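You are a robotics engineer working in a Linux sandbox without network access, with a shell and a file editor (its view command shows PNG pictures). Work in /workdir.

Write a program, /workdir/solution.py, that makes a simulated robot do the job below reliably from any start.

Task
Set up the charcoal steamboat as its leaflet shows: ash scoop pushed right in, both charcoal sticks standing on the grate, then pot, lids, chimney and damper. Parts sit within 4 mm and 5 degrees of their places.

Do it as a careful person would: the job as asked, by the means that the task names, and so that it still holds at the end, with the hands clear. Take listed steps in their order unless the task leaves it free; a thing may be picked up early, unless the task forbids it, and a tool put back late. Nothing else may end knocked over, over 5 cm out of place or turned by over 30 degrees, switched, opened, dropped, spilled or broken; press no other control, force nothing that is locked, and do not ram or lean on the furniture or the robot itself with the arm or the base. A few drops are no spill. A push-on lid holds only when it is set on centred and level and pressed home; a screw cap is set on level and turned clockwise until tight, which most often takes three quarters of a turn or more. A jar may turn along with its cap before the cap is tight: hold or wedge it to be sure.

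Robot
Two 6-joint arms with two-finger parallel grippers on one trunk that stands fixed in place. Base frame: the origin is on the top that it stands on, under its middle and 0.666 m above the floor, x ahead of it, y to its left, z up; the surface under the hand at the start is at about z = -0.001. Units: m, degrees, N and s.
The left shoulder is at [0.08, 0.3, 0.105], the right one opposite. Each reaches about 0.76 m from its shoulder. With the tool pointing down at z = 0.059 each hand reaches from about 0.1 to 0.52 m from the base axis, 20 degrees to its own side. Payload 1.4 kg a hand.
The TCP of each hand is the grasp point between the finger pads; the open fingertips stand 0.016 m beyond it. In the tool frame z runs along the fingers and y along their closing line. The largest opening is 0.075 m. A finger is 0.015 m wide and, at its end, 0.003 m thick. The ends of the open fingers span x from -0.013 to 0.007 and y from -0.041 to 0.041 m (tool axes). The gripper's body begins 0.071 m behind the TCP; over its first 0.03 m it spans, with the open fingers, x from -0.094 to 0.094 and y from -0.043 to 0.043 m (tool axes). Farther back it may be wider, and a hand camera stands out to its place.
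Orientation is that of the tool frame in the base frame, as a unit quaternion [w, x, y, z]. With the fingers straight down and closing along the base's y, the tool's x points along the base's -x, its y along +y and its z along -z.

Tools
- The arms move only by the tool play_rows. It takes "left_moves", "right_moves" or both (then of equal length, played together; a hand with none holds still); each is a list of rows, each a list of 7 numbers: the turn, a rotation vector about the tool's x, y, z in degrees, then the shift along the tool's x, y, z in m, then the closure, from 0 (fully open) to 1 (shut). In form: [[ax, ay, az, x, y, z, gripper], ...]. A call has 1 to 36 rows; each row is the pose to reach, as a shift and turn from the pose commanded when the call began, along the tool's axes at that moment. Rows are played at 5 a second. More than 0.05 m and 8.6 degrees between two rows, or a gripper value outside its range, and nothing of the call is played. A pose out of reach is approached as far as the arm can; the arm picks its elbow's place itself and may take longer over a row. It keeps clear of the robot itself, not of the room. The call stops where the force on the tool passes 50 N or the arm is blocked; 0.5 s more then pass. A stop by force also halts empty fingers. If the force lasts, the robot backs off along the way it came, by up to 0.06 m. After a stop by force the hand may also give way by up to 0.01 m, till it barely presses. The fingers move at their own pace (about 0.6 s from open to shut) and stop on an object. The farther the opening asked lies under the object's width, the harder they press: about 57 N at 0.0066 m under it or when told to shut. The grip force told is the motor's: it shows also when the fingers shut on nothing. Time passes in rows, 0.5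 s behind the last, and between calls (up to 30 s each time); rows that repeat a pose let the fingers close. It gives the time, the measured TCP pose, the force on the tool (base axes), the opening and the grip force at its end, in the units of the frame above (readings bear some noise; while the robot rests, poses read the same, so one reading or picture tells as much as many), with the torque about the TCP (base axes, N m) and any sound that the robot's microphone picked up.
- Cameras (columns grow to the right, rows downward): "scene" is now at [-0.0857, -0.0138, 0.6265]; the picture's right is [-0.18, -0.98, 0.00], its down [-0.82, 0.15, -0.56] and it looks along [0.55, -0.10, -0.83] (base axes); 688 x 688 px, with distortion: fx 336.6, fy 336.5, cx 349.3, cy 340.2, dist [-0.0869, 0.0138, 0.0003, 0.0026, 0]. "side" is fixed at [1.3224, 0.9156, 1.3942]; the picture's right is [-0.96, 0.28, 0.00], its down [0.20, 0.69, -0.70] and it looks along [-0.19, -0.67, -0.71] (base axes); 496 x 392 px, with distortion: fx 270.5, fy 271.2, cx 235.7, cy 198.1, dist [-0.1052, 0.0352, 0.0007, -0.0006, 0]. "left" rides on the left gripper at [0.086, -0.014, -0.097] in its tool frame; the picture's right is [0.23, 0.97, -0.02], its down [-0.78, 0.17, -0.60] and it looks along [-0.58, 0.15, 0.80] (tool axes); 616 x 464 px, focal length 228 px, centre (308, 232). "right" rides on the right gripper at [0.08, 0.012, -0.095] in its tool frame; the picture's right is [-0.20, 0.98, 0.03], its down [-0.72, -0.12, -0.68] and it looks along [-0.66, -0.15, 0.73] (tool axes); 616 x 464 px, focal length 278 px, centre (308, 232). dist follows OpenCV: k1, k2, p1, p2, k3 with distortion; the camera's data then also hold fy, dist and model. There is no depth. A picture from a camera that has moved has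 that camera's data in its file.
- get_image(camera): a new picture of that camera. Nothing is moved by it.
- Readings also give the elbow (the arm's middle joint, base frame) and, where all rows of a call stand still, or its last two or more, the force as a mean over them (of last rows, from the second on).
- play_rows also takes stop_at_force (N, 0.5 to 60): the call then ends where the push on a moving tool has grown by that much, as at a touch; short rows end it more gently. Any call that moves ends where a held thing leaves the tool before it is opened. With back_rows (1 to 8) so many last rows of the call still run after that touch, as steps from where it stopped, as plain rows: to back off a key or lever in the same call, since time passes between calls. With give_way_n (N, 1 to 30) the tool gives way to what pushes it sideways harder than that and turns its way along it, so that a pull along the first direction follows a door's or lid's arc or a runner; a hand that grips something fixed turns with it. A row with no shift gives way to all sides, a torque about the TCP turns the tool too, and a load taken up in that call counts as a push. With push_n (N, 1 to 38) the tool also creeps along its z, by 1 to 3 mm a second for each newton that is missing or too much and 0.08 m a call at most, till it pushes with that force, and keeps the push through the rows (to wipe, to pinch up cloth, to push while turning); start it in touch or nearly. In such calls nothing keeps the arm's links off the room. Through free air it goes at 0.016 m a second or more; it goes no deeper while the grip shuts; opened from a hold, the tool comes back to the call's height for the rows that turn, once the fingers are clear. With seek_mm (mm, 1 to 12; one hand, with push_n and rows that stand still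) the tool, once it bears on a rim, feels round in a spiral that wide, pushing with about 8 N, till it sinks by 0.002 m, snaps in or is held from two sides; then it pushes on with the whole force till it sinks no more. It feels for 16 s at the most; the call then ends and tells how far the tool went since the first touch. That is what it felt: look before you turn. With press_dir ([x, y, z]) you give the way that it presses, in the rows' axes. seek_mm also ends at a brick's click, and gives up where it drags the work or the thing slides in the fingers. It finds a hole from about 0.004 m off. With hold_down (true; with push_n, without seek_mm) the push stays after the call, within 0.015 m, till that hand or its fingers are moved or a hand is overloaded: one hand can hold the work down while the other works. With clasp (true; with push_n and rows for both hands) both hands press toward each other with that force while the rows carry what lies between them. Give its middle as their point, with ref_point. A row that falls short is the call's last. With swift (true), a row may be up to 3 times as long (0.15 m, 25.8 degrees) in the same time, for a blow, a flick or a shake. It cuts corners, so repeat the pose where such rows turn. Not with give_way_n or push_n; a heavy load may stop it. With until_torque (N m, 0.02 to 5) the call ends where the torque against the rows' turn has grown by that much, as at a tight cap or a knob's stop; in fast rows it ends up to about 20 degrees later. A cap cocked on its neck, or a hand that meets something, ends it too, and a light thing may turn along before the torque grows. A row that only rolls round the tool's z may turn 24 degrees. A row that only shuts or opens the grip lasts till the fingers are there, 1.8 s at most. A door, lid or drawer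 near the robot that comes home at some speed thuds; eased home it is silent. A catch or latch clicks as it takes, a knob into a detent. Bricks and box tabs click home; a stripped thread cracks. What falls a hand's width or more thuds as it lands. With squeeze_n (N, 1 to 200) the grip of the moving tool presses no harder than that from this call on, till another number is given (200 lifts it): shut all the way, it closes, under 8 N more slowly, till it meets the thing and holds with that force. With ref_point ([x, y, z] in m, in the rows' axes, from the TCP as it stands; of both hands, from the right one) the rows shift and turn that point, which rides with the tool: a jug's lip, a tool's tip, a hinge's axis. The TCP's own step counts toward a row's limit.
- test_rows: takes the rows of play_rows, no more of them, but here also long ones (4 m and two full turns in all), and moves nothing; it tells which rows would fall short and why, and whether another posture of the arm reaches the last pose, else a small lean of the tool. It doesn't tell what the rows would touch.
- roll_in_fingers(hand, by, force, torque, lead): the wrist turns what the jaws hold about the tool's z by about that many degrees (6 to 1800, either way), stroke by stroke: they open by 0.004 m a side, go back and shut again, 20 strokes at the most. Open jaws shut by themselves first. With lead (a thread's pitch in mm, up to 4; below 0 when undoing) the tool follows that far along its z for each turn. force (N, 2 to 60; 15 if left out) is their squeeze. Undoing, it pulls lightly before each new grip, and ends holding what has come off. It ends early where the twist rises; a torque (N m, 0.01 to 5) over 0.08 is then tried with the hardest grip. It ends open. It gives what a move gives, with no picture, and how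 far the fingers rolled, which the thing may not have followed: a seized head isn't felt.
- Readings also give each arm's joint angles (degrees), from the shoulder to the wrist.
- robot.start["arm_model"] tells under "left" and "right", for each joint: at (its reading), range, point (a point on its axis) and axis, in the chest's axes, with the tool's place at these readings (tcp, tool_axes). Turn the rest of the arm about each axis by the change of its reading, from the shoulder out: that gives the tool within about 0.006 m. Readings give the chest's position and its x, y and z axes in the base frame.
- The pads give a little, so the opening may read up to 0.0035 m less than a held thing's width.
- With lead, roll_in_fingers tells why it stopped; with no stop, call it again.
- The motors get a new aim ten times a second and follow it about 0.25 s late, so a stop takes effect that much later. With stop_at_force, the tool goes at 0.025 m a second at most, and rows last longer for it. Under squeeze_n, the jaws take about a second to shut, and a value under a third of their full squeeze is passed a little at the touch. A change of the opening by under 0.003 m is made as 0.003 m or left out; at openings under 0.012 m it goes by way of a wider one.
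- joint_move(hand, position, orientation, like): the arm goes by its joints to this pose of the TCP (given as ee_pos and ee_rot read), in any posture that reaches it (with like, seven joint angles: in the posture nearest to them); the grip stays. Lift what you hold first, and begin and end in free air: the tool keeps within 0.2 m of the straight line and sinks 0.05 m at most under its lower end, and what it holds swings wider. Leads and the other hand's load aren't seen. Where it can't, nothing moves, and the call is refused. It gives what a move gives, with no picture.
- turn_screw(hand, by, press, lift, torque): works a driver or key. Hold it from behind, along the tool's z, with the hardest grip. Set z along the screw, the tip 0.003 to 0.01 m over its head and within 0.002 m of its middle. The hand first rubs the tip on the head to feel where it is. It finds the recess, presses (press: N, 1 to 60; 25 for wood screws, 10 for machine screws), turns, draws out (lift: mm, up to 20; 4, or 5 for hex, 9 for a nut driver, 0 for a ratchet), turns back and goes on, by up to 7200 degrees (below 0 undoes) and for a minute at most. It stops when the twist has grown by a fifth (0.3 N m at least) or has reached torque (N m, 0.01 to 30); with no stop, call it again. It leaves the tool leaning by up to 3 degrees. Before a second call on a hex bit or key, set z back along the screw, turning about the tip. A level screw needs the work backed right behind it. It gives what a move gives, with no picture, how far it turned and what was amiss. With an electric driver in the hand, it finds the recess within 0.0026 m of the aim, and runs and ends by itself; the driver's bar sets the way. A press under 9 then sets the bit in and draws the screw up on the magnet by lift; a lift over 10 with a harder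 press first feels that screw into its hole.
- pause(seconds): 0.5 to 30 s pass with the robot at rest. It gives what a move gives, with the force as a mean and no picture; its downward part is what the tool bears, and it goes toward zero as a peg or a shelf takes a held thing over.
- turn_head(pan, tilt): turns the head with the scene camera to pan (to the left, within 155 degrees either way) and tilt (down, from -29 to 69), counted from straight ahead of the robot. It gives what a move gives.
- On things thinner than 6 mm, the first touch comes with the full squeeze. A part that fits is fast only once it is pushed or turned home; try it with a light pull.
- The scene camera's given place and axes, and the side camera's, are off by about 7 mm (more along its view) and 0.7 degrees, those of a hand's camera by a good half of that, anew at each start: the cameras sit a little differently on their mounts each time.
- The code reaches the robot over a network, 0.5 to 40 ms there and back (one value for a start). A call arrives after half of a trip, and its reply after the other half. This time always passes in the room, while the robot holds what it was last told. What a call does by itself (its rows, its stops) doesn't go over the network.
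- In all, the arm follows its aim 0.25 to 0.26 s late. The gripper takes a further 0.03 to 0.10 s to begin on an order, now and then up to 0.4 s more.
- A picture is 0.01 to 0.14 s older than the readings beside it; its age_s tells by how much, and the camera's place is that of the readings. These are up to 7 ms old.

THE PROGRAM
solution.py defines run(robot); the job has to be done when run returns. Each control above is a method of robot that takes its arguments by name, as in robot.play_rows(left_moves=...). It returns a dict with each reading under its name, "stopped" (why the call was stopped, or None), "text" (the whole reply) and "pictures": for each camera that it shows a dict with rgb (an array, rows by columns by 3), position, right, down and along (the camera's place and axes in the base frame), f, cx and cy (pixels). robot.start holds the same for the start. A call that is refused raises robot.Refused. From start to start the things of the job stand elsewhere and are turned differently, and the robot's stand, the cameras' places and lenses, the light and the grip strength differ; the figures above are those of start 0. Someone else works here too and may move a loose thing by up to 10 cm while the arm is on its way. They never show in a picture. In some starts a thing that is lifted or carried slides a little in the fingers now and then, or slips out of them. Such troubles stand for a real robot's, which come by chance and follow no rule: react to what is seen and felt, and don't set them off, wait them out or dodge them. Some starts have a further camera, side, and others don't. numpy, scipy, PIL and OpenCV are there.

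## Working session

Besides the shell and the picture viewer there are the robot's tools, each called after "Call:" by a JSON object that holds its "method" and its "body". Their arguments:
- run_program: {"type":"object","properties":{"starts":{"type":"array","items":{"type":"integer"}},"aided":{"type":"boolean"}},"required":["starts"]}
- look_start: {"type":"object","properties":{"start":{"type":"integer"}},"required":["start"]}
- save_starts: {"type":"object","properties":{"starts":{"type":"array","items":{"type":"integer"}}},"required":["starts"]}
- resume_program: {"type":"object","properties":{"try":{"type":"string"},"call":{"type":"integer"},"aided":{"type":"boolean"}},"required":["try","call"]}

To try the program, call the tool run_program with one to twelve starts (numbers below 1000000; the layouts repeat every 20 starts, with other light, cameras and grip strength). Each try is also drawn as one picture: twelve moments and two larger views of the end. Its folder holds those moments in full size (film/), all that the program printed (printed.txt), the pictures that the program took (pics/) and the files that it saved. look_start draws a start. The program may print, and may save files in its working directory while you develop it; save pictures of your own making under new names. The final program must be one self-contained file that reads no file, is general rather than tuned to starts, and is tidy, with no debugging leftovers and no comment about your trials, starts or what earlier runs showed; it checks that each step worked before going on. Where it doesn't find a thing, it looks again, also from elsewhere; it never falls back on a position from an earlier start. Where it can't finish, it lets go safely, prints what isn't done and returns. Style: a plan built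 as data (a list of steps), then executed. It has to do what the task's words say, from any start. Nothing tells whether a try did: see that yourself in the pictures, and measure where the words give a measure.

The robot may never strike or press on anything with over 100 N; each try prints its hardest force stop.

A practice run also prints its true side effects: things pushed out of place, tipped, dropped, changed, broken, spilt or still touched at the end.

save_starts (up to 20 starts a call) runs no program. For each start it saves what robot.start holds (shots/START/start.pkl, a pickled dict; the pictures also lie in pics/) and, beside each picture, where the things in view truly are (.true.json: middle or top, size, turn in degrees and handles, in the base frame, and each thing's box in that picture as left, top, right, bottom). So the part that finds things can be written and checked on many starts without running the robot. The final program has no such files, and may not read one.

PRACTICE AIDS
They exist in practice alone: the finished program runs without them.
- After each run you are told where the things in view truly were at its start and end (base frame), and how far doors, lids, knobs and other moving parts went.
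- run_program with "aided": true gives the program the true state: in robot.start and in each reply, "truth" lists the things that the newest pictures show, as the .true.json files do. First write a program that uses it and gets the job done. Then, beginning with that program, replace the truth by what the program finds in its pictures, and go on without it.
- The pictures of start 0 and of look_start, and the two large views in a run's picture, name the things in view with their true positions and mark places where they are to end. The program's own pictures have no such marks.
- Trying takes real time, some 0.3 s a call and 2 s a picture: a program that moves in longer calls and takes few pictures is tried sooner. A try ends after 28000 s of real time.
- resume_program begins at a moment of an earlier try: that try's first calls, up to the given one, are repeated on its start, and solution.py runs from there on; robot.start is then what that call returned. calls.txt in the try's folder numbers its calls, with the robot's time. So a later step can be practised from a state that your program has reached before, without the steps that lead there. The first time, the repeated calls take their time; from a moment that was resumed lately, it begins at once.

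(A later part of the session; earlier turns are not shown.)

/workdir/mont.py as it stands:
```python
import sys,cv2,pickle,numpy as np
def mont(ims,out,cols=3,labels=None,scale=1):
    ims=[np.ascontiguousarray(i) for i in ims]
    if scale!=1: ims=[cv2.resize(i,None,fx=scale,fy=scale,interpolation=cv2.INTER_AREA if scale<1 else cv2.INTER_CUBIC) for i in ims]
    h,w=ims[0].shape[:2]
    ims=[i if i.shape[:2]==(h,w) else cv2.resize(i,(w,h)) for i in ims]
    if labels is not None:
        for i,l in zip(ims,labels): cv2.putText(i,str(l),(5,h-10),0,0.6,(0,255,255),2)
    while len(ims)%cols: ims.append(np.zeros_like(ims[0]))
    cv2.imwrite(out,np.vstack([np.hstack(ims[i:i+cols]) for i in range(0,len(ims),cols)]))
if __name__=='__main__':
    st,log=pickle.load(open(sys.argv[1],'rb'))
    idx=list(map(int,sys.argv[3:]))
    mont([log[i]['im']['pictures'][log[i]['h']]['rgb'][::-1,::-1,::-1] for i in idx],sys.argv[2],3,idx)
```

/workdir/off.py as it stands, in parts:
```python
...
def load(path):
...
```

Call:
{"method": "run_program", "body": {"starts": [30,31,32,33,34,35,36,37,38,39], "aided": true}}

```text
start 30: the program ran to its end; ended at 31 s after 22 calls; force stops 0; side effects: none; picture: runs/007_start30/film.png
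truly, at the start (base frame, m): ash scoop middle [0.302, -0.18, 0.024], turned -107.0 degrees; fire grate middle [0.276, 0.086, 0.034], turned -103.0 degrees; charcoal stick middle [0.181, 0.178, 0.021], turned -129.0 degrees; charcoal stick middle [0.221, 0.266, 0.032], turned -15.0 degrees; steamboat pot middle [0.437, 0.192, 0.066], turned 43.0 degrees; half lid middle [0.496, -0.337, 0.024], turned 112.0 degrees; half lid middle [0.328, -0.407, 0.024], turned -114.0 degrees; chimney middle [0.524, -0.161, 0.047], turned -138.0 degrees; damper middle [0.512, -0.065, 0.028], turned 90.0 degrees; staff t-shirt middle [0.318, 0.485, 0.044], its own corners (two of the hem, then the upper outer ends) [[0.22, 0.472, 0.004], [0.329, 0.506, 0.001], [0.239, 0.349, 0.011], [0.244, 0.545, 0.0]], the middle of its top edge [0.434, 0.456, 0.004], 12% lying open; steamboat stand middle [0.334, -0.065, 0.048], turned -88.0 degrees; steamboat board middle [0.39, -0.063, 0.005], turned -88.0 degrees; steamboat leaflet middle [0.674, -0.053, 0.127], turned -88.0 degrees
truly, at the end (base frame, m): ash scoop middle [0.302, -0.18, 0.024], turned -107.0 degrees; fire grate middle [0.276, 0.086, 0.034], turned -103.0 degrees; charcoal stick middle [0.181, 0.178, 0.021], turned -129.0 degrees; charcoal stick middle [0.221, 0.266, 0.032], turned -15.0 degrees; steamboat pot middle [0.437, 0.192, 0.066], turned 43.0 degrees; half lid middle [0.496, -0.337, 0.024], turned 112.0 degrees; half lid middle [0.328, -0.407, 0.024], turned -114.0 degrees; chimney middle [0.524, -0.161, 0.047], turned -138.0 degrees; damper middle [0.512, -0.065, 0.028], turned 90.0 degrees; staff t-shirt middle [0.318, 0.485, 0.044], its own corners (two of the hem, then the upper outer ends) [[0.22, 0.472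, 0.004], [0.329, 0.506, 0.001], [0.239, 0.349, 0.011], [0.244, 0.545, 0.0]], the middle of its top edge [0.434, 0.456, 0.004], 12% lying open; steamboat stand middle [0.334, -0.065, 0.048], turned -88.0 degrees; steamboat board middle [0.39, -0.063, 0.005], turned -88.0 degrees

start 31: the program ran to its end; ended at 31 s after 22 calls; force stops 0; side effects: none; picture: runs/007_start31/film.png
truly, at the start (base frame, m): ash scoop middle [0.228, -0.143, 0.02], turned 102.0 degrees; fire grate middle [0.212, 0.179, 0.032], turned -36.0 degrees; charcoal stick middle [0.266, 0.352, 0.029], turned 171.0 degrees; charcoal stick middle [0.126, 0.419, 0.003], turned -125.0 degrees; steamboat pot middle [0.382, 0.229, 0.07], turned 50.0 degrees; half lid middle [0.379, -0.31, 0.019], turned 72.0 degrees; half lid middle [0.237, -0.292, 0.019], turned 37.0 degrees; chimney middle [0.452, -0.101, 0.048], turned 84.0 degrees; damper middle [0.429, -0.023, 0.025], turned 33.0 degrees; staff t-shirt middle [0.315, 0.555, 0.037], its own corners (two of the hem, then the upper outer ends) [[0.216, 0.555, -0.006], [0.327, 0.573, -0.008], [0.22, 0.428, 0.003], [0.249, 0.624, -0.009]], the middle of its top edge [0.427, 0.512, -0.005], 12% lying open; rice wine bottle middle [0.615, 0.498, 0.126], turned -10.0 degrees; steamboat board middle [0.32, -0.004, -0.003], turned -95.0 degrees; steamboat leaflet middle [0.605, -0.029, 0.131], turned -95.0 degrees; steamboat stand middle [0.265, 0.0, 0.048], turned -95.0 degrees
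truly, at the end (base frame, m): ash scoop middle [0.228, -0.143, 0.02], turned 102.0 degrees; fire grate middle [0.212, 0.179, 0.032], turned -36.0 degrees; charcoal stick middle [0.266, 0.352, 0.029], turned 171.0 degrees; charcoal stick middle [0.126, 0.419, 0.003], turned -125.0 degrees; steamboat pot middle [0.382, 0.229, 0.07], turned 50.0 degrees; half lid middle [0.379, -0.31, 0.019], turned 72.0 degrees; half lid middle [0.237, -0.292, 0.019], turned 37.0 degrees; chimney middle [0.452, -0.101, 0.048], turned 84.0 degrees; damper middle [0.429, -0.023, 0.025], turned 33.0 degrees; staff t-shirt middle [0.315, 0.555, 0.037], its own corners (two of the hem, then the upper outer ends) [[0.216, 0.555, -0.006], [0.327, 0.573, -0.008], [0.22, 0.428, 0.003], [0.249, 0.624, -0.009]], the middle of its top edge [0.427, 0.512, -0.005], 12% lying open; steamboat stand middle [0.265, 0.0, 0.048], turned -95.0 degrees; steamboat board middle [0.32, -0.004, -0.003], turned -95.0 degrees; rice wine bottle middle [0.615, 0.498, 0.126], turned -10.0 degrees

start 32: the program ran to its end; ended at 31 s after 22 calls; force stops 0; side effects: none; picture: runs/007_start32/film.png
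truly, at the start (base frame, m): ash scoop middle [0.276, -0.187, 0.023], turned 77.0 degrees; fire grate middle [0.265, 0.1, 0.033], turned -112.0 degrees; charcoal stick middle [0.174, 0.202, 0.01], turned 97.0 degrees; charcoal stick middle [0.252, 0.24, 0.031], turned 107.0 degrees; steamboat pot middle [0.419, 0.152, 0.065], turned -35.0 degrees; half lid middle [0.408, -0.33, 0.023], turned -105.0 degrees; half lid middle [0.264, -0.325, 0.023], turned 61.0 degrees; chimney middle [0.449, -0.21, 0.046], turned 34.0 degrees; damper middle [0.471, -0.094, 0.027], turned 63.0 degrees; staff t-shirt middle [0.347, 0.435, 0.039], its own corners (two of the hem, then the upper outer ends) [[0.256, 0.433, 0.002], [0.358, 0.452, -0.001], [0.261, 0.317, 0.01], [0.285, 0.497, -0.001]], the middle of its top edge [0.45, 0.396, 0.002], 12% lying open; carton middle [0.596, 0.404, 0.074], turned -14.0 degrees; light soy bottle middle [0.608, -0.428, 0.122], turned -169.0 degrees; steamboat board middle [0.358, -0.077, 0.004], turned -94.0 degrees; steamboat stand middle [0.305, -0.073, 0.047], turned -94.0 degrees; steamboat leaflet middle [0.618, -0.097, 0.123], turned -94.0 degrees; peanuts jar middle [0.559, -0.569, 0.06], turned 60.0 degrees
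truly, at the end (base frame, m): ash scoop middle [0.276, -0.187, 0.023], turned 77.0 degrees; fire grate middle [0.265, 0.1, 0.033], turned -112.0 degrees; charcoal stick middle [0.174, 0.202, 0.01], turned 97.0 degrees; charcoal stick middle [0.252, 0.24, 0.031], turned 107.0 degrees; steamboat pot middle [0.419, 0.152, 0.065], turned -35.0 degrees; half lid middle [0.408, -0.33, 0.023], turned -105.0 degrees; half lid middle [0.264, -0.325, 0.023], turned 61.0 degrees; chimney middle [0.449, -0.21, 0.046], turned 34.0 degrees; damper middle [0.471, -0.094, 0.027], turned 63.0 degrees; staff t-shirt middle [0.347, 0.435, 0.039], its own corners (two of the hem, then the upper outer ends) [[0.256, 0.433, 0.002], [0.358, 0.452, -0.001], [0.261, 0.317, 0.01], [0.285, 0.497, -0.001]], the middle of its top edge [0.45, 0.396, 0.002], 12% lying open; steamboat stand middle [0.305, -0.073, 0.047], turned -94.0 degrees; steamboat board middle [0.358, -0.077, 0.004], turned -94.0 degrees; carton middle [0.596, 0.404, 0.074], turned -14.0 degrees; light soy bottle middle [0.608, -0.428, 0.122], turned -169.0 degrees; peanuts jar middle [0.559, -0.569, 0.06], turned 60.0 degrees; folded staff t-shirt middle [0.206, 0.694, 0.027], turned -93.0 degrees

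start 33: the program ran to its end; ended at 31 s after 22 calls; force stops 0; side effects: none; picture: runs/007_start33/film.png
truly, at the start (base frame, m): ash scoop middle [0.222, -0.19, 0.016], turned 83.0 degrees; fire grate middle [0.245, 0.094, 0.025], turned -50.0 degrees; charcoal stick middle [0.132, 0.146, 0.013], turned 33.0 degrees; charcoal stick middle [0.231, 0.189, 0.023], turned 144.0 degrees; steamboat pot middle [0.385, 0.154, 0.052], turned 175.0 degrees; half lid middle [0.342, -0.327, 0.016], turned -94.0 degrees; half lid middle [0.235, -0.305, 0.016], turned -107.0 degrees; chimney middle [0.423, -0.128, 0.036], turned 67.0 degrees; damper middle [0.436, -0.07, 0.02], turned 53.0 degrees; staff t-shirt middle [0.316, 0.426, 0.034], its own corners (two of the hem, then the upper outer ends) [[0.226, 0.425, -0.002], [0.327, 0.442, -0.005], [0.229, 0.311, 0.005], [0.255, 0.488, -0.005]], the middle of its top edge [0.417, 0.385, -0.002], 12% lying open; steamboat leaflet middle [0.578, -0.11, 0.107], turned -94.0 degrees; steamboat board middle [0.318, -0.079, -0.001], turned -95.0 degrees; steamboat stand middle [0.269, -0.075, 0.037], turned -95.0 degrees; mooncake leaflet middle [0.372, 0.551, -0.191], turned -95.0 degrees
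truly, at the end (base frame, m): ash scoop middle [0.222, -0.19, 0.016], turned 83.0 degrees; fire grate middle [0.245, 0.094, 0.025], turned -50.0 degrees; charcoal stick middle [0.132, 0.146, 0.013], turned 33.0 degrees; charcoal stick middle [0.231, 0.189, 0.023], turned 144.0 degrees; steamboat pot middle [0.385, 0.154, 0.052], turned 175.0 degrees; half lid middle [0.342, -0.327, 0.016], turned -94.0 degrees; half lid middle [0.235, -0.305, 0.016], turned -107.0 degrees; chimney middle [0.423, -0.128, 0.036], turned 67.0 degrees; damper middle [0.436, -0.07, 0.02], turned 53.0 degrees; staff t-shirt middle [0.316, 0.426, 0.034], its own corners (two of the hem, then the upper outer ends) [[0.226, 0.425, -0.002], [0.327, 0.442, -0.005], [0.229, 0.311, 0.005], [0.255, 0.488, -0.005]], the middle of its top edge [0.417, 0.385, -0.002], 12% lying open; steamboat stand middle [0.269, -0.075, 0.037], turned -95.0 degrees; steamboat board middle [0.318, -0.079, -0.001], turned -95.0 degrees; steamboat leaflet middle [0.578, -0.11, 0.107], turned -94.0 degrees; folded staff t-shirt middle [0.181, 0.683, 0.021], turned -94.0 degrees; folded staff t-shirt middle [0.175, 0.677, 0.003], turned -97.0 degrees

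start 34: the program ran to its end; ended at 31 s after 22 calls; force stops 0; side effects: none; picture: runs/007_start34/film.png
truly, at the start (base frame, m): ash scoop middle [0.247, -0.238, 0.019], turned 68.0 degrees; fire grate middle [0.248, 0.046, 0.029], turned -35.0 degrees; charcoal stick middle [0.189, 0.165, 0.027], turned -28.0 degrees; charcoal stick middle [0.186, 0.227, 0.027], turned 79.0 degrees; steamboat pot middle [0.378, 0.137, 0.061], turned 58.0 degrees; half lid middle [0.432, -0.343, 0.018], turned 92.0 degrees; half lid middle [0.284, -0.367, 0.018], turned 85.0 degrees; chimney middle [0.416, -0.203, 0.042], turned 169.0 degrees; damper middle [0.434, -0.093, 0.023], turned 111.0 degrees; black vinegar bottle middle [0.491, 0.45, 0.119], turned 11.0 degrees; staff t-shirt middle [0.264, 0.415, 0.036], its own corners (two of the hem, then the upper outer ends) [[0.173, 0.404, -0.003], [0.273, 0.433, -0.005], [0.191, 0.288, 0.006], [0.196, 0.471, -0.006]], the middle of its top edge [0.372, 0.387, -0.002], 12% lying open; steamboat board middle [0.328, -0.097, -0.001], turned -88.0 degrees; steamboat stand middle [0.278, -0.099, 0.042], turned -88.0 degrees; steamboat leaflet middle [0.595, -0.093, 0.126], turned -88.0 degrees; light soy bottle middle [0.053, -0.529, 0.119], turned -124.0 degrees
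truly, at the end (base frame, m): ash scoop middle [0.247, -0.238, 0.019], turned 68.0 degrees; fire grate middle [0.248, 0.046, 0.029], turned -35.0 degrees; charcoal stick middle [0.189, 0.165, 0.027], turned -28.0 degrees; charcoal stick middle [0.186, 0.227, 0.027], turned 79.0 degrees; steamboat pot middle [0.378, 0.137, 0.061], turned 58.0 degrees; half lid middle [0.432, -0.343, 0.018], turned 92.0 degrees; half lid middle [0.284, -0.367, 0.018], turned 85.0 degrees; chimney middle [0.416, -0.203, 0.042], turned 169.0 degrees; damper middle [0.434, -0.093, 0.023], turned 111.0 degrees; staff t-shirt middle [0.264, 0.415, 0.036], its own corners (two of the hem, then the upper outer ends) [[0.173, 0.404, -0.003], [0.273, 0.433, -0.005], [0.191, 0.288, 0.006], [0.196, 0.471, -0.006]], the middle of its top edge [0.372, 0.387, -0.002], 12% lying open; black vinegar bottle middle [0.491, 0.45, 0.119], turned 11.0 degrees; steamboat stand middle [0.278, -0.099, 0.042], turned -88.0 degrees; steamboat board middle [0.328, -0.097, -0.001], turned -88.0 degrees; light soy bottle middle [0.053, -0.529, 0.119], turned -124.0 degrees; steamboat leaflet middle [0.595, -0.093, 0.126], turned -88.0 degrees; folded staff t-shirt middle [0.096, 0.659, 0.023], turned -87.0 degrees

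start 35: the program ran to its end; ended at 31 s after 22 calls; force stops 0; side effects: none; picture: runs/007_start35/film.png
truly, at the start (base frame, m): ash scoop middle [0.323, -0.088, 0.024], turned -98.0 degrees; fire grate middle [0.301, 0.215, 0.034], turned -168.0 degrees; charcoal stick middle [0.301, 0.297, 0.032], turned -53.0 degrees; charcoal stick middle [0.189, 0.352, 0.02], turned 129.0 degrees; steamboat pot middle [0.451, 0.3, 0.066], turned 82.0 degrees; half lid middle [0.529, -0.279, 0.024], turned 111.0 degrees; half lid middle [0.31, -0.257, 0.024], turned -71.0 degrees; chimney middle [0.543, -0.03, 0.047], turned 176.0 degrees; damper middle [0.503, 0.09, 0.028], turned 46.0 degrees; vacuum flask middle [0.228, -0.503, 0.14], turned 61.0 degrees; steamboat stand middle [0.355, 0.04, 0.048], turned -89.0 degrees; steamboat board middle [0.409, 0.042, 0.005], turned -89.0 degrees; rice wine bottle middle [0.57, 0.56, 0.132], turned -23.0 degrees; staff t-shirt middle [0.34, 0.609, 0.045], its own corners (two of the hem, then the upper outer ends) [[0.24, 0.597, 0.004], [0.351, 0.63, 0.0], [0.258, 0.469, 0.011], [0.264, 0.671, 0.0]], the middle of its top edge [0.46, 0.577, 0.004], 12% lying open; steamboat leaflet middle [0.703, 0.04, 0.141], turned -89.0 degrees
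truly, at the end (base frame, m): ash scoop middle [0.323, -0.088, 0.024], turned -98.0 degrees; fire grate middle [0.301, 0.215, 0.034], turned -168.0 degrees; charcoal stick middle [0.301, 0.297, 0.032], turned -53.0 degrees; charcoal stick middle [0.189, 0.352, 0.02], turned 129.0 degrees; steamboat pot middle [0.451, 0.3, 0.066], turned 82.0 degrees; half lid middle [0.529, -0.279, 0.024], turned 111.0 degrees; half lid middle [0.31, -0.257, 0.024], turned -71.0 degrees; chimney middle [0.543, -0.03, 0.047], turned 176.0 degrees; damper middle [0.503, 0.09, 0.028], turned 46.0 degrees; vacuum flask middle [0.228, -0.503, 0.14], turned 61.0 degrees; steamboat stand middle [0.355, 0.04, 0.048], turned -89.0 degrees; staff t-shirt middle [0.34, 0.609, 0.045], its own corners (two of the hem, then the upper outer ends) [[0.24, 0.597, 0.004], [0.351, 0.63, 0.0], [0.258, 0.469, 0.011], [0.264, 0.671, 0.0]], the middle of its top edge [0.46, 0.577, 0.004], 12% lying open; steamboat board middle [0.409, 0.042, 0.005], turned -89.0 degrees; rice wine bottle middle [0.57, 0.56, 0.132], turned -23.0 degrees

start 36: the program ran to its end; ended at 31 s after 22 calls; force stops 0; side effects: none; picture: runs/007_start36/film.png
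truly, at the start (base frame, m): ash scoop middle [0.27, -0.259, 0.015], turned 101.0 degrees; fire grate middle [0.226, -0.008, 0.024], turned -120.0 degrees; charcoal stick middle [0.198, 0.087, 0.022], turned 85.0 degrees; charcoal stick middle [0.087, 0.098, 0.012], turned 126.0 degrees; steamboat pot middle [0.355, 0.063, 0.051], turned 121.0 degrees; half lid middle [0.42, -0.404, 0.015], turned -96.0 degrees; half lid middle [0.307, -0.38, 0.015], turned 95.0 degrees; chimney middle [0.446, -0.273, 0.035], turned 178.0 degrees; damper middle [0.464, -0.069, 0.019], turned -87.0 degrees; staff t-shirt middle [0.245, 0.355, 0.032], its own corners (two of the hem, then the upper outer ends) [[0.158, 0.338, -0.003], [0.253, 0.373, -0.005], [0.181, 0.228, 0.004], [0.175, 0.404, -0.006]], the middle of its top edge [0.35, 0.334, -0.002], 12% lying open; steamboat board middle [0.337, -0.133, -0.002], turned -85.0 degrees; steamboat stand middle [0.286, -0.138, 0.035], turned -85.0 degrees; steamboat leaflet middle [0.589, -0.111, 0.106], turned -85.0 degrees; light soy bottle middle [0.166, -0.622, 0.114], turned -121.0 degrees; jug middle [0.823, -0.141, 0.143], turned -125.0 degrees; folded staff t-shirt middle [0.069, 0.58, 0.019], turned -84.0 degrees
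truly, at the end (base frame, m): ash scoop middle [0.27, -0.259, 0.015], turned 101.0 degrees; fire grate middle [0.226, -0.008, 0.024], turned -120.0 degrees; charcoal stick middle [0.198, 0.087, 0.022], turned 85.0 degrees; charcoal stick middle [0.087, 0.098, 0.012], turned 126.0 degrees; steamboat pot middle [0.355, 0.063, 0.051], turned 121.0 degrees; half lid middle [0.42, -0.404, 0.015], turned -96.0 degrees; half lid middle [0.307, -0.38, 0.015], turned 95.0 degrees; chimney middle [0.446, -0.273, 0.035], turned 178.0 degrees; damper middle [0.464, -0.069, 0.019], turned -87.0 degrees; staff t-shirt middle [0.245, 0.355, 0.032], its own corners (two of the hem, then the upper outer ends) [[0.158, 0.338, -0.003], [0.253, 0.373, -0.005], [0.181, 0.228, 0.004], [0.175, 0.404, -0.006]], the middle of its top edge [0.35, 0.334, -0.002], 12% lying open; steamboat stand middle [0.286, -0.138, 0.035], turned -85.0 degrees; steamboat board middle [0.337, -0.133, -0.002], turned -85.0 degrees; light soy bottle middle [0.166, -0.622, 0.114], turned -121.0 degrees; folded staff t-shirt middle [0.069, 0.58, 0.019], turned -84.0 degrees; folded staff t-shirt middle [0.064, 0.574, 0.002], turned -86.0 degrees; steamboat leaflet middle [0.589, -0.111, 0.106], turned -85.0 degrees

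start 37: the program ran to its end; ended at 32 s after 22 calls; force stops 0; side effects: none; picture: runs/007_start37/film.png
truly, at the start (base frame, m): ash scoop middle [0.282, -0.175, 0.018], turned 80.0 degrees; fire grate middle [0.27, 0.112, 0.027], turned -70.0 degrees; charcoal stick middle [0.166, 0.209, 0.006], turned -90.0 degrees; charcoal stick middle [0.22, 0.301, 0.025], turned 95.0 degrees; steamboat pot middle [0.437, 0.187, 0.058], turned -67.0 degrees; half lid middle [0.429, -0.341, 0.017], turned -62.0 degrees; half lid middle [0.294, -0.332, 0.017], turned 87.0 degrees; chimney middle [0.469, -0.127, 0.04], turned -131.0 degrees; damper middle [0.487, -0.03, 0.022], turned -55.0 degrees; staff t-shirt middle [0.348, 0.508, 0.037], its own corners (two of the hem, then the upper outer ends) [[0.25, 0.505, -0.002], [0.36, 0.527, -0.005], [0.257, 0.38, 0.005], [0.28, 0.574, -0.006]], the middle of its top edge [0.46, 0.467, -0.002], 12% lying open; steamboat board middle [0.367, -0.042, -0.001], turned -94.0 degrees; peanuts jar middle [0.598, -0.496, 0.06], turned 84.0 degrees; steamboat stand middle [0.311, -0.039, 0.04], turned -94.0 degrees; steamboat leaflet middle [0.648, -0.075, 0.114], turned -93.0 degrees
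truly, at the end (base frame, m): ash scoop middle [0.282, -0.175, 0.018], turned 80.0 degrees; fire grate middle [0.27, 0.112, 0.027], turned -70.0 degrees; charcoal stick middle [0.166, 0.209, 0.006], turned -90.0 degrees; charcoal stick middle [0.22, 0.301, 0.025], turned 95.0 degrees; steamboat pot middle [0.437, 0.187, 0.058], turned -67.0 degrees; half lid middle [0.429, -0.341, 0.017], turned -62.0 degrees; half lid middle [0.294, -0.332, 0.017], turned 87.0 degrees; chimney middle [0.469, -0.127, 0.04], turned -131.0 degrees; damper middle [0.487, -0.03, 0.022], turned -55.0 degrees; staff t-shirt middle [0.348, 0.508, 0.037], its own corners (two of the hem, then the upper outer ends) [[0.25, 0.505, -0.002], [0.36, 0.527, -0.005], [0.257, 0.38, 0.005], [0.28, 0.574, -0.006]], the middle of its top edge [0.46, 0.467, -0.002], 12% lying open; steamboat stand middle [0.311, -0.039, 0.04], turned -94.0 degrees; steamboat board middle [0.367, -0.042, -0.001], turned -94.0 degrees; peanuts jar middle [0.598, -0.496, 0.06], turned 84.0 degrees

start 38: the program ran to its end; ended at 31 s after 22 calls; force stops 0; side effects: none; picture: runs/007_start38/film.png
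truly, at the start (base frame, m): ash scoop middle [0.268, -0.132, 0.02], turned 90.0 degrees; fire grate middle [0.232, 0.142, 0.029], turned 103.0 degrees; charcoal stick middle [0.127, 0.246, 0.01], turned 92.0 degrees; charcoal stick middle [0.215, 0.296, 0.027], turned 24.0 degrees; steamboat pot middle [0.384, 0.204, 0.056], turned -47.0 degrees; half lid middle [0.421, -0.225, 0.02], turned 108.0 degrees; half lid middle [0.296, -0.249, 0.02], turned 93.0 degrees; chimney middle [0.427, -0.084, 0.04], turned -166.0 degrees; damper middle [0.431, 0.02, 0.024], turned -167.0 degrees; staff t-shirt middle [0.259, 0.48, 0.036], its own corners (two of the hem, then the upper outer ends) [[0.172, 0.466, 0.002], [0.268, 0.498, 0.0], [0.192, 0.356, 0.009], [0.192, 0.531, -0.001]], the middle of its top edge [0.363, 0.456, 0.002], 12% lying open; steamboat board middle [0.333, -0.008, 0.003], turned -87.0 degrees; steamboat stand middle [0.284, -0.011, 0.041], turned -87.0 degrees; steamboat leaflet middle [0.585, 0.006, 0.111], turned -87.0 degrees; food tin middle [0.081, 0.494, 0.051], turned 132.0 degrees
truly, at the end (base frame, m): ash scoop middle [0.268, -0.132, 0.02], turned 90.0 degrees; fire grate middle [0.232, 0.142, 0.029], turned 103.0 degrees; charcoal stick middle [0.127, 0.246, 0.01], turned 92.0 degrees; charcoal stick middle [0.215, 0.296, 0.027], turned 24.0 degrees; steamboat pot middle [0.384, 0.204, 0.056], turned -47.0 degrees; half lid middle [0.421, -0.225, 0.02], turned 108.0 degrees; half lid middle [0.296, -0.249, 0.02], turned 93.0 degrees; chimney middle [0.427, -0.084, 0.04], turned -166.0 degrees; damper middle [0.431, 0.02, 0.024], turned -167.0 degrees; staff t-shirt middle [0.259, 0.48, 0.036], its own corners (two of the hem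, then the upper outer ends) [[0.172, 0.466, 0.002], [0.268, 0.498, 0.0], [0.192, 0.356, 0.009], [0.192, 0.531, -0.001]], the middle of its top edge [0.363, 0.456, 0.002], 12% lying open; food tin middle [0.081, 0.494, 0.051], turned 132.0 degrees; steamboat stand middle [0.284, -0.011, 0.041], turned -87.0 degrees; steamboat board middle [0.333, -0.008, 0.003], turned -87.0 degrees

start 39: the program ran to its end; ended at 32 s after 22 calls; force stops 0; side effects: none; picture: runs/007_start39/film.png
truly, at the start (base frame, m): ash scoop middle [0.306, -0.168, 0.014], turned 90.0 degrees; fire grate middle [0.249, 0.111, 0.023], turned 95.0 degrees; charcoal stick middle [0.24, 0.185, 0.021], turned 100.0 degrees; charcoal stick middle [0.066, 0.16, 0.011], turned -30.0 degrees; steamboat pot middle [0.402, 0.178, 0.05], turned 94.0 degrees; half lid middle [0.453, -0.272, 0.014], turned -95.0 degrees; half lid middle [0.299, -0.3, 0.014], turned -112.0 degrees; chimney middle [0.47, -0.139, 0.034], turned -122.0 degrees; damper middle [0.448, 0.002, 0.018], turned 116.0 degrees; staff t-shirt middle [0.254, 0.475, 0.033], its own corners (two of the hem, then the upper outer ends) [[0.163, 0.456, -0.004], [0.262, 0.494, -0.007], [0.19, 0.341, 0.003], [0.18, 0.525, -0.007]], the middle of its top edge [0.365, 0.455, -0.004], 12% lying open; steamboat stand middle [0.311, -0.04, 0.035], turned -84.0 degrees; spray bottle middle [0.67, -0.395, 0.123], turned 77.0 degrees; steamboat board middle [0.36, -0.034, -0.003], turned -84.0 degrees; steamboat leaflet middle [0.63, -0.025, 0.104], turned -84.0 degrees
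truly, at the end (base frame, m): ash scoop middle [0.306, -0.168, 0.014], turned 90.0 degrees; fire grate middle [0.249, 0.111, 0.023], turned 95.0 degrees; charcoal stick middle [0.24, 0.185, 0.021], turned 100.0 degrees; charcoal stick middle [0.066, 0.16, 0.011], turned -30.0 degrees; steamboat pot middle [0.402, 0.178, 0.05], turned 94.0 degrees; half lid middle [0.453, -0.272, 0.014], turned -95.0 degrees; half lid middle [0.299, -0.3, 0.014], turned -112.0 degrees; chimney middle [0.47, -0.139, 0.034], turned -122.0 degrees; damper middle [0.448, 0.002, 0.018], turned 116.0 degrees; staff t-shirt middle [0.254, 0.475, 0.033], its own corners (two of the hem, then the upper outer ends) [[0.163, 0.456, -0.004], [0.262, 0.494, -0.007], [0.19, 0.341, 0.003], [0.18, 0.525, -0.007]], the middle of its top edge [0.365, 0.455, -0.004], 12% lying open; steamboat stand middle [0.311, -0.04, 0.035], turned -84.0 degrees; steamboat board middle [0.36, -0.034, -0.003], turned -84.0 degrees; spray bottle middle [0.67, -0.395, 0.123], turned 77.0 degrees
```

```bash
ls /workdir/runs
```

```text
002_start0
003_start0
003_start10
003_start11
003_start13
004_start0
004_start10
004_start11
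005_start0
006_start20
006_start21
006_start22
006_start23
006_start24
006_start25
006_start26
006_start27
006_start28
006_start29
007_start30
007_start31
007_start32
007_start33
007_start34
007_start35
007_start36
007_start37
007_start38
007_start39
```

```bash
cd /workdir && cat > t7.py <<'E'
import pickle,glob,numpy as np
from mont import mont
ims=[];lab=[]
for s in range(20,40):
    st,log=pickle.load(open(glob.glob(f'runs/00[67]_start{s}/log.pkl')[0],'rb'))
    k=(s*3)%14; h,r,im=log[k]; ims.append(im['pictures'][h]['rgb'][::-1,::-1,::-1]); lab.append(f'{s} {k}')
mont(ims,'v/a.png',5,lab,.62)
E
python t7.py
```

```text
(no output)
```

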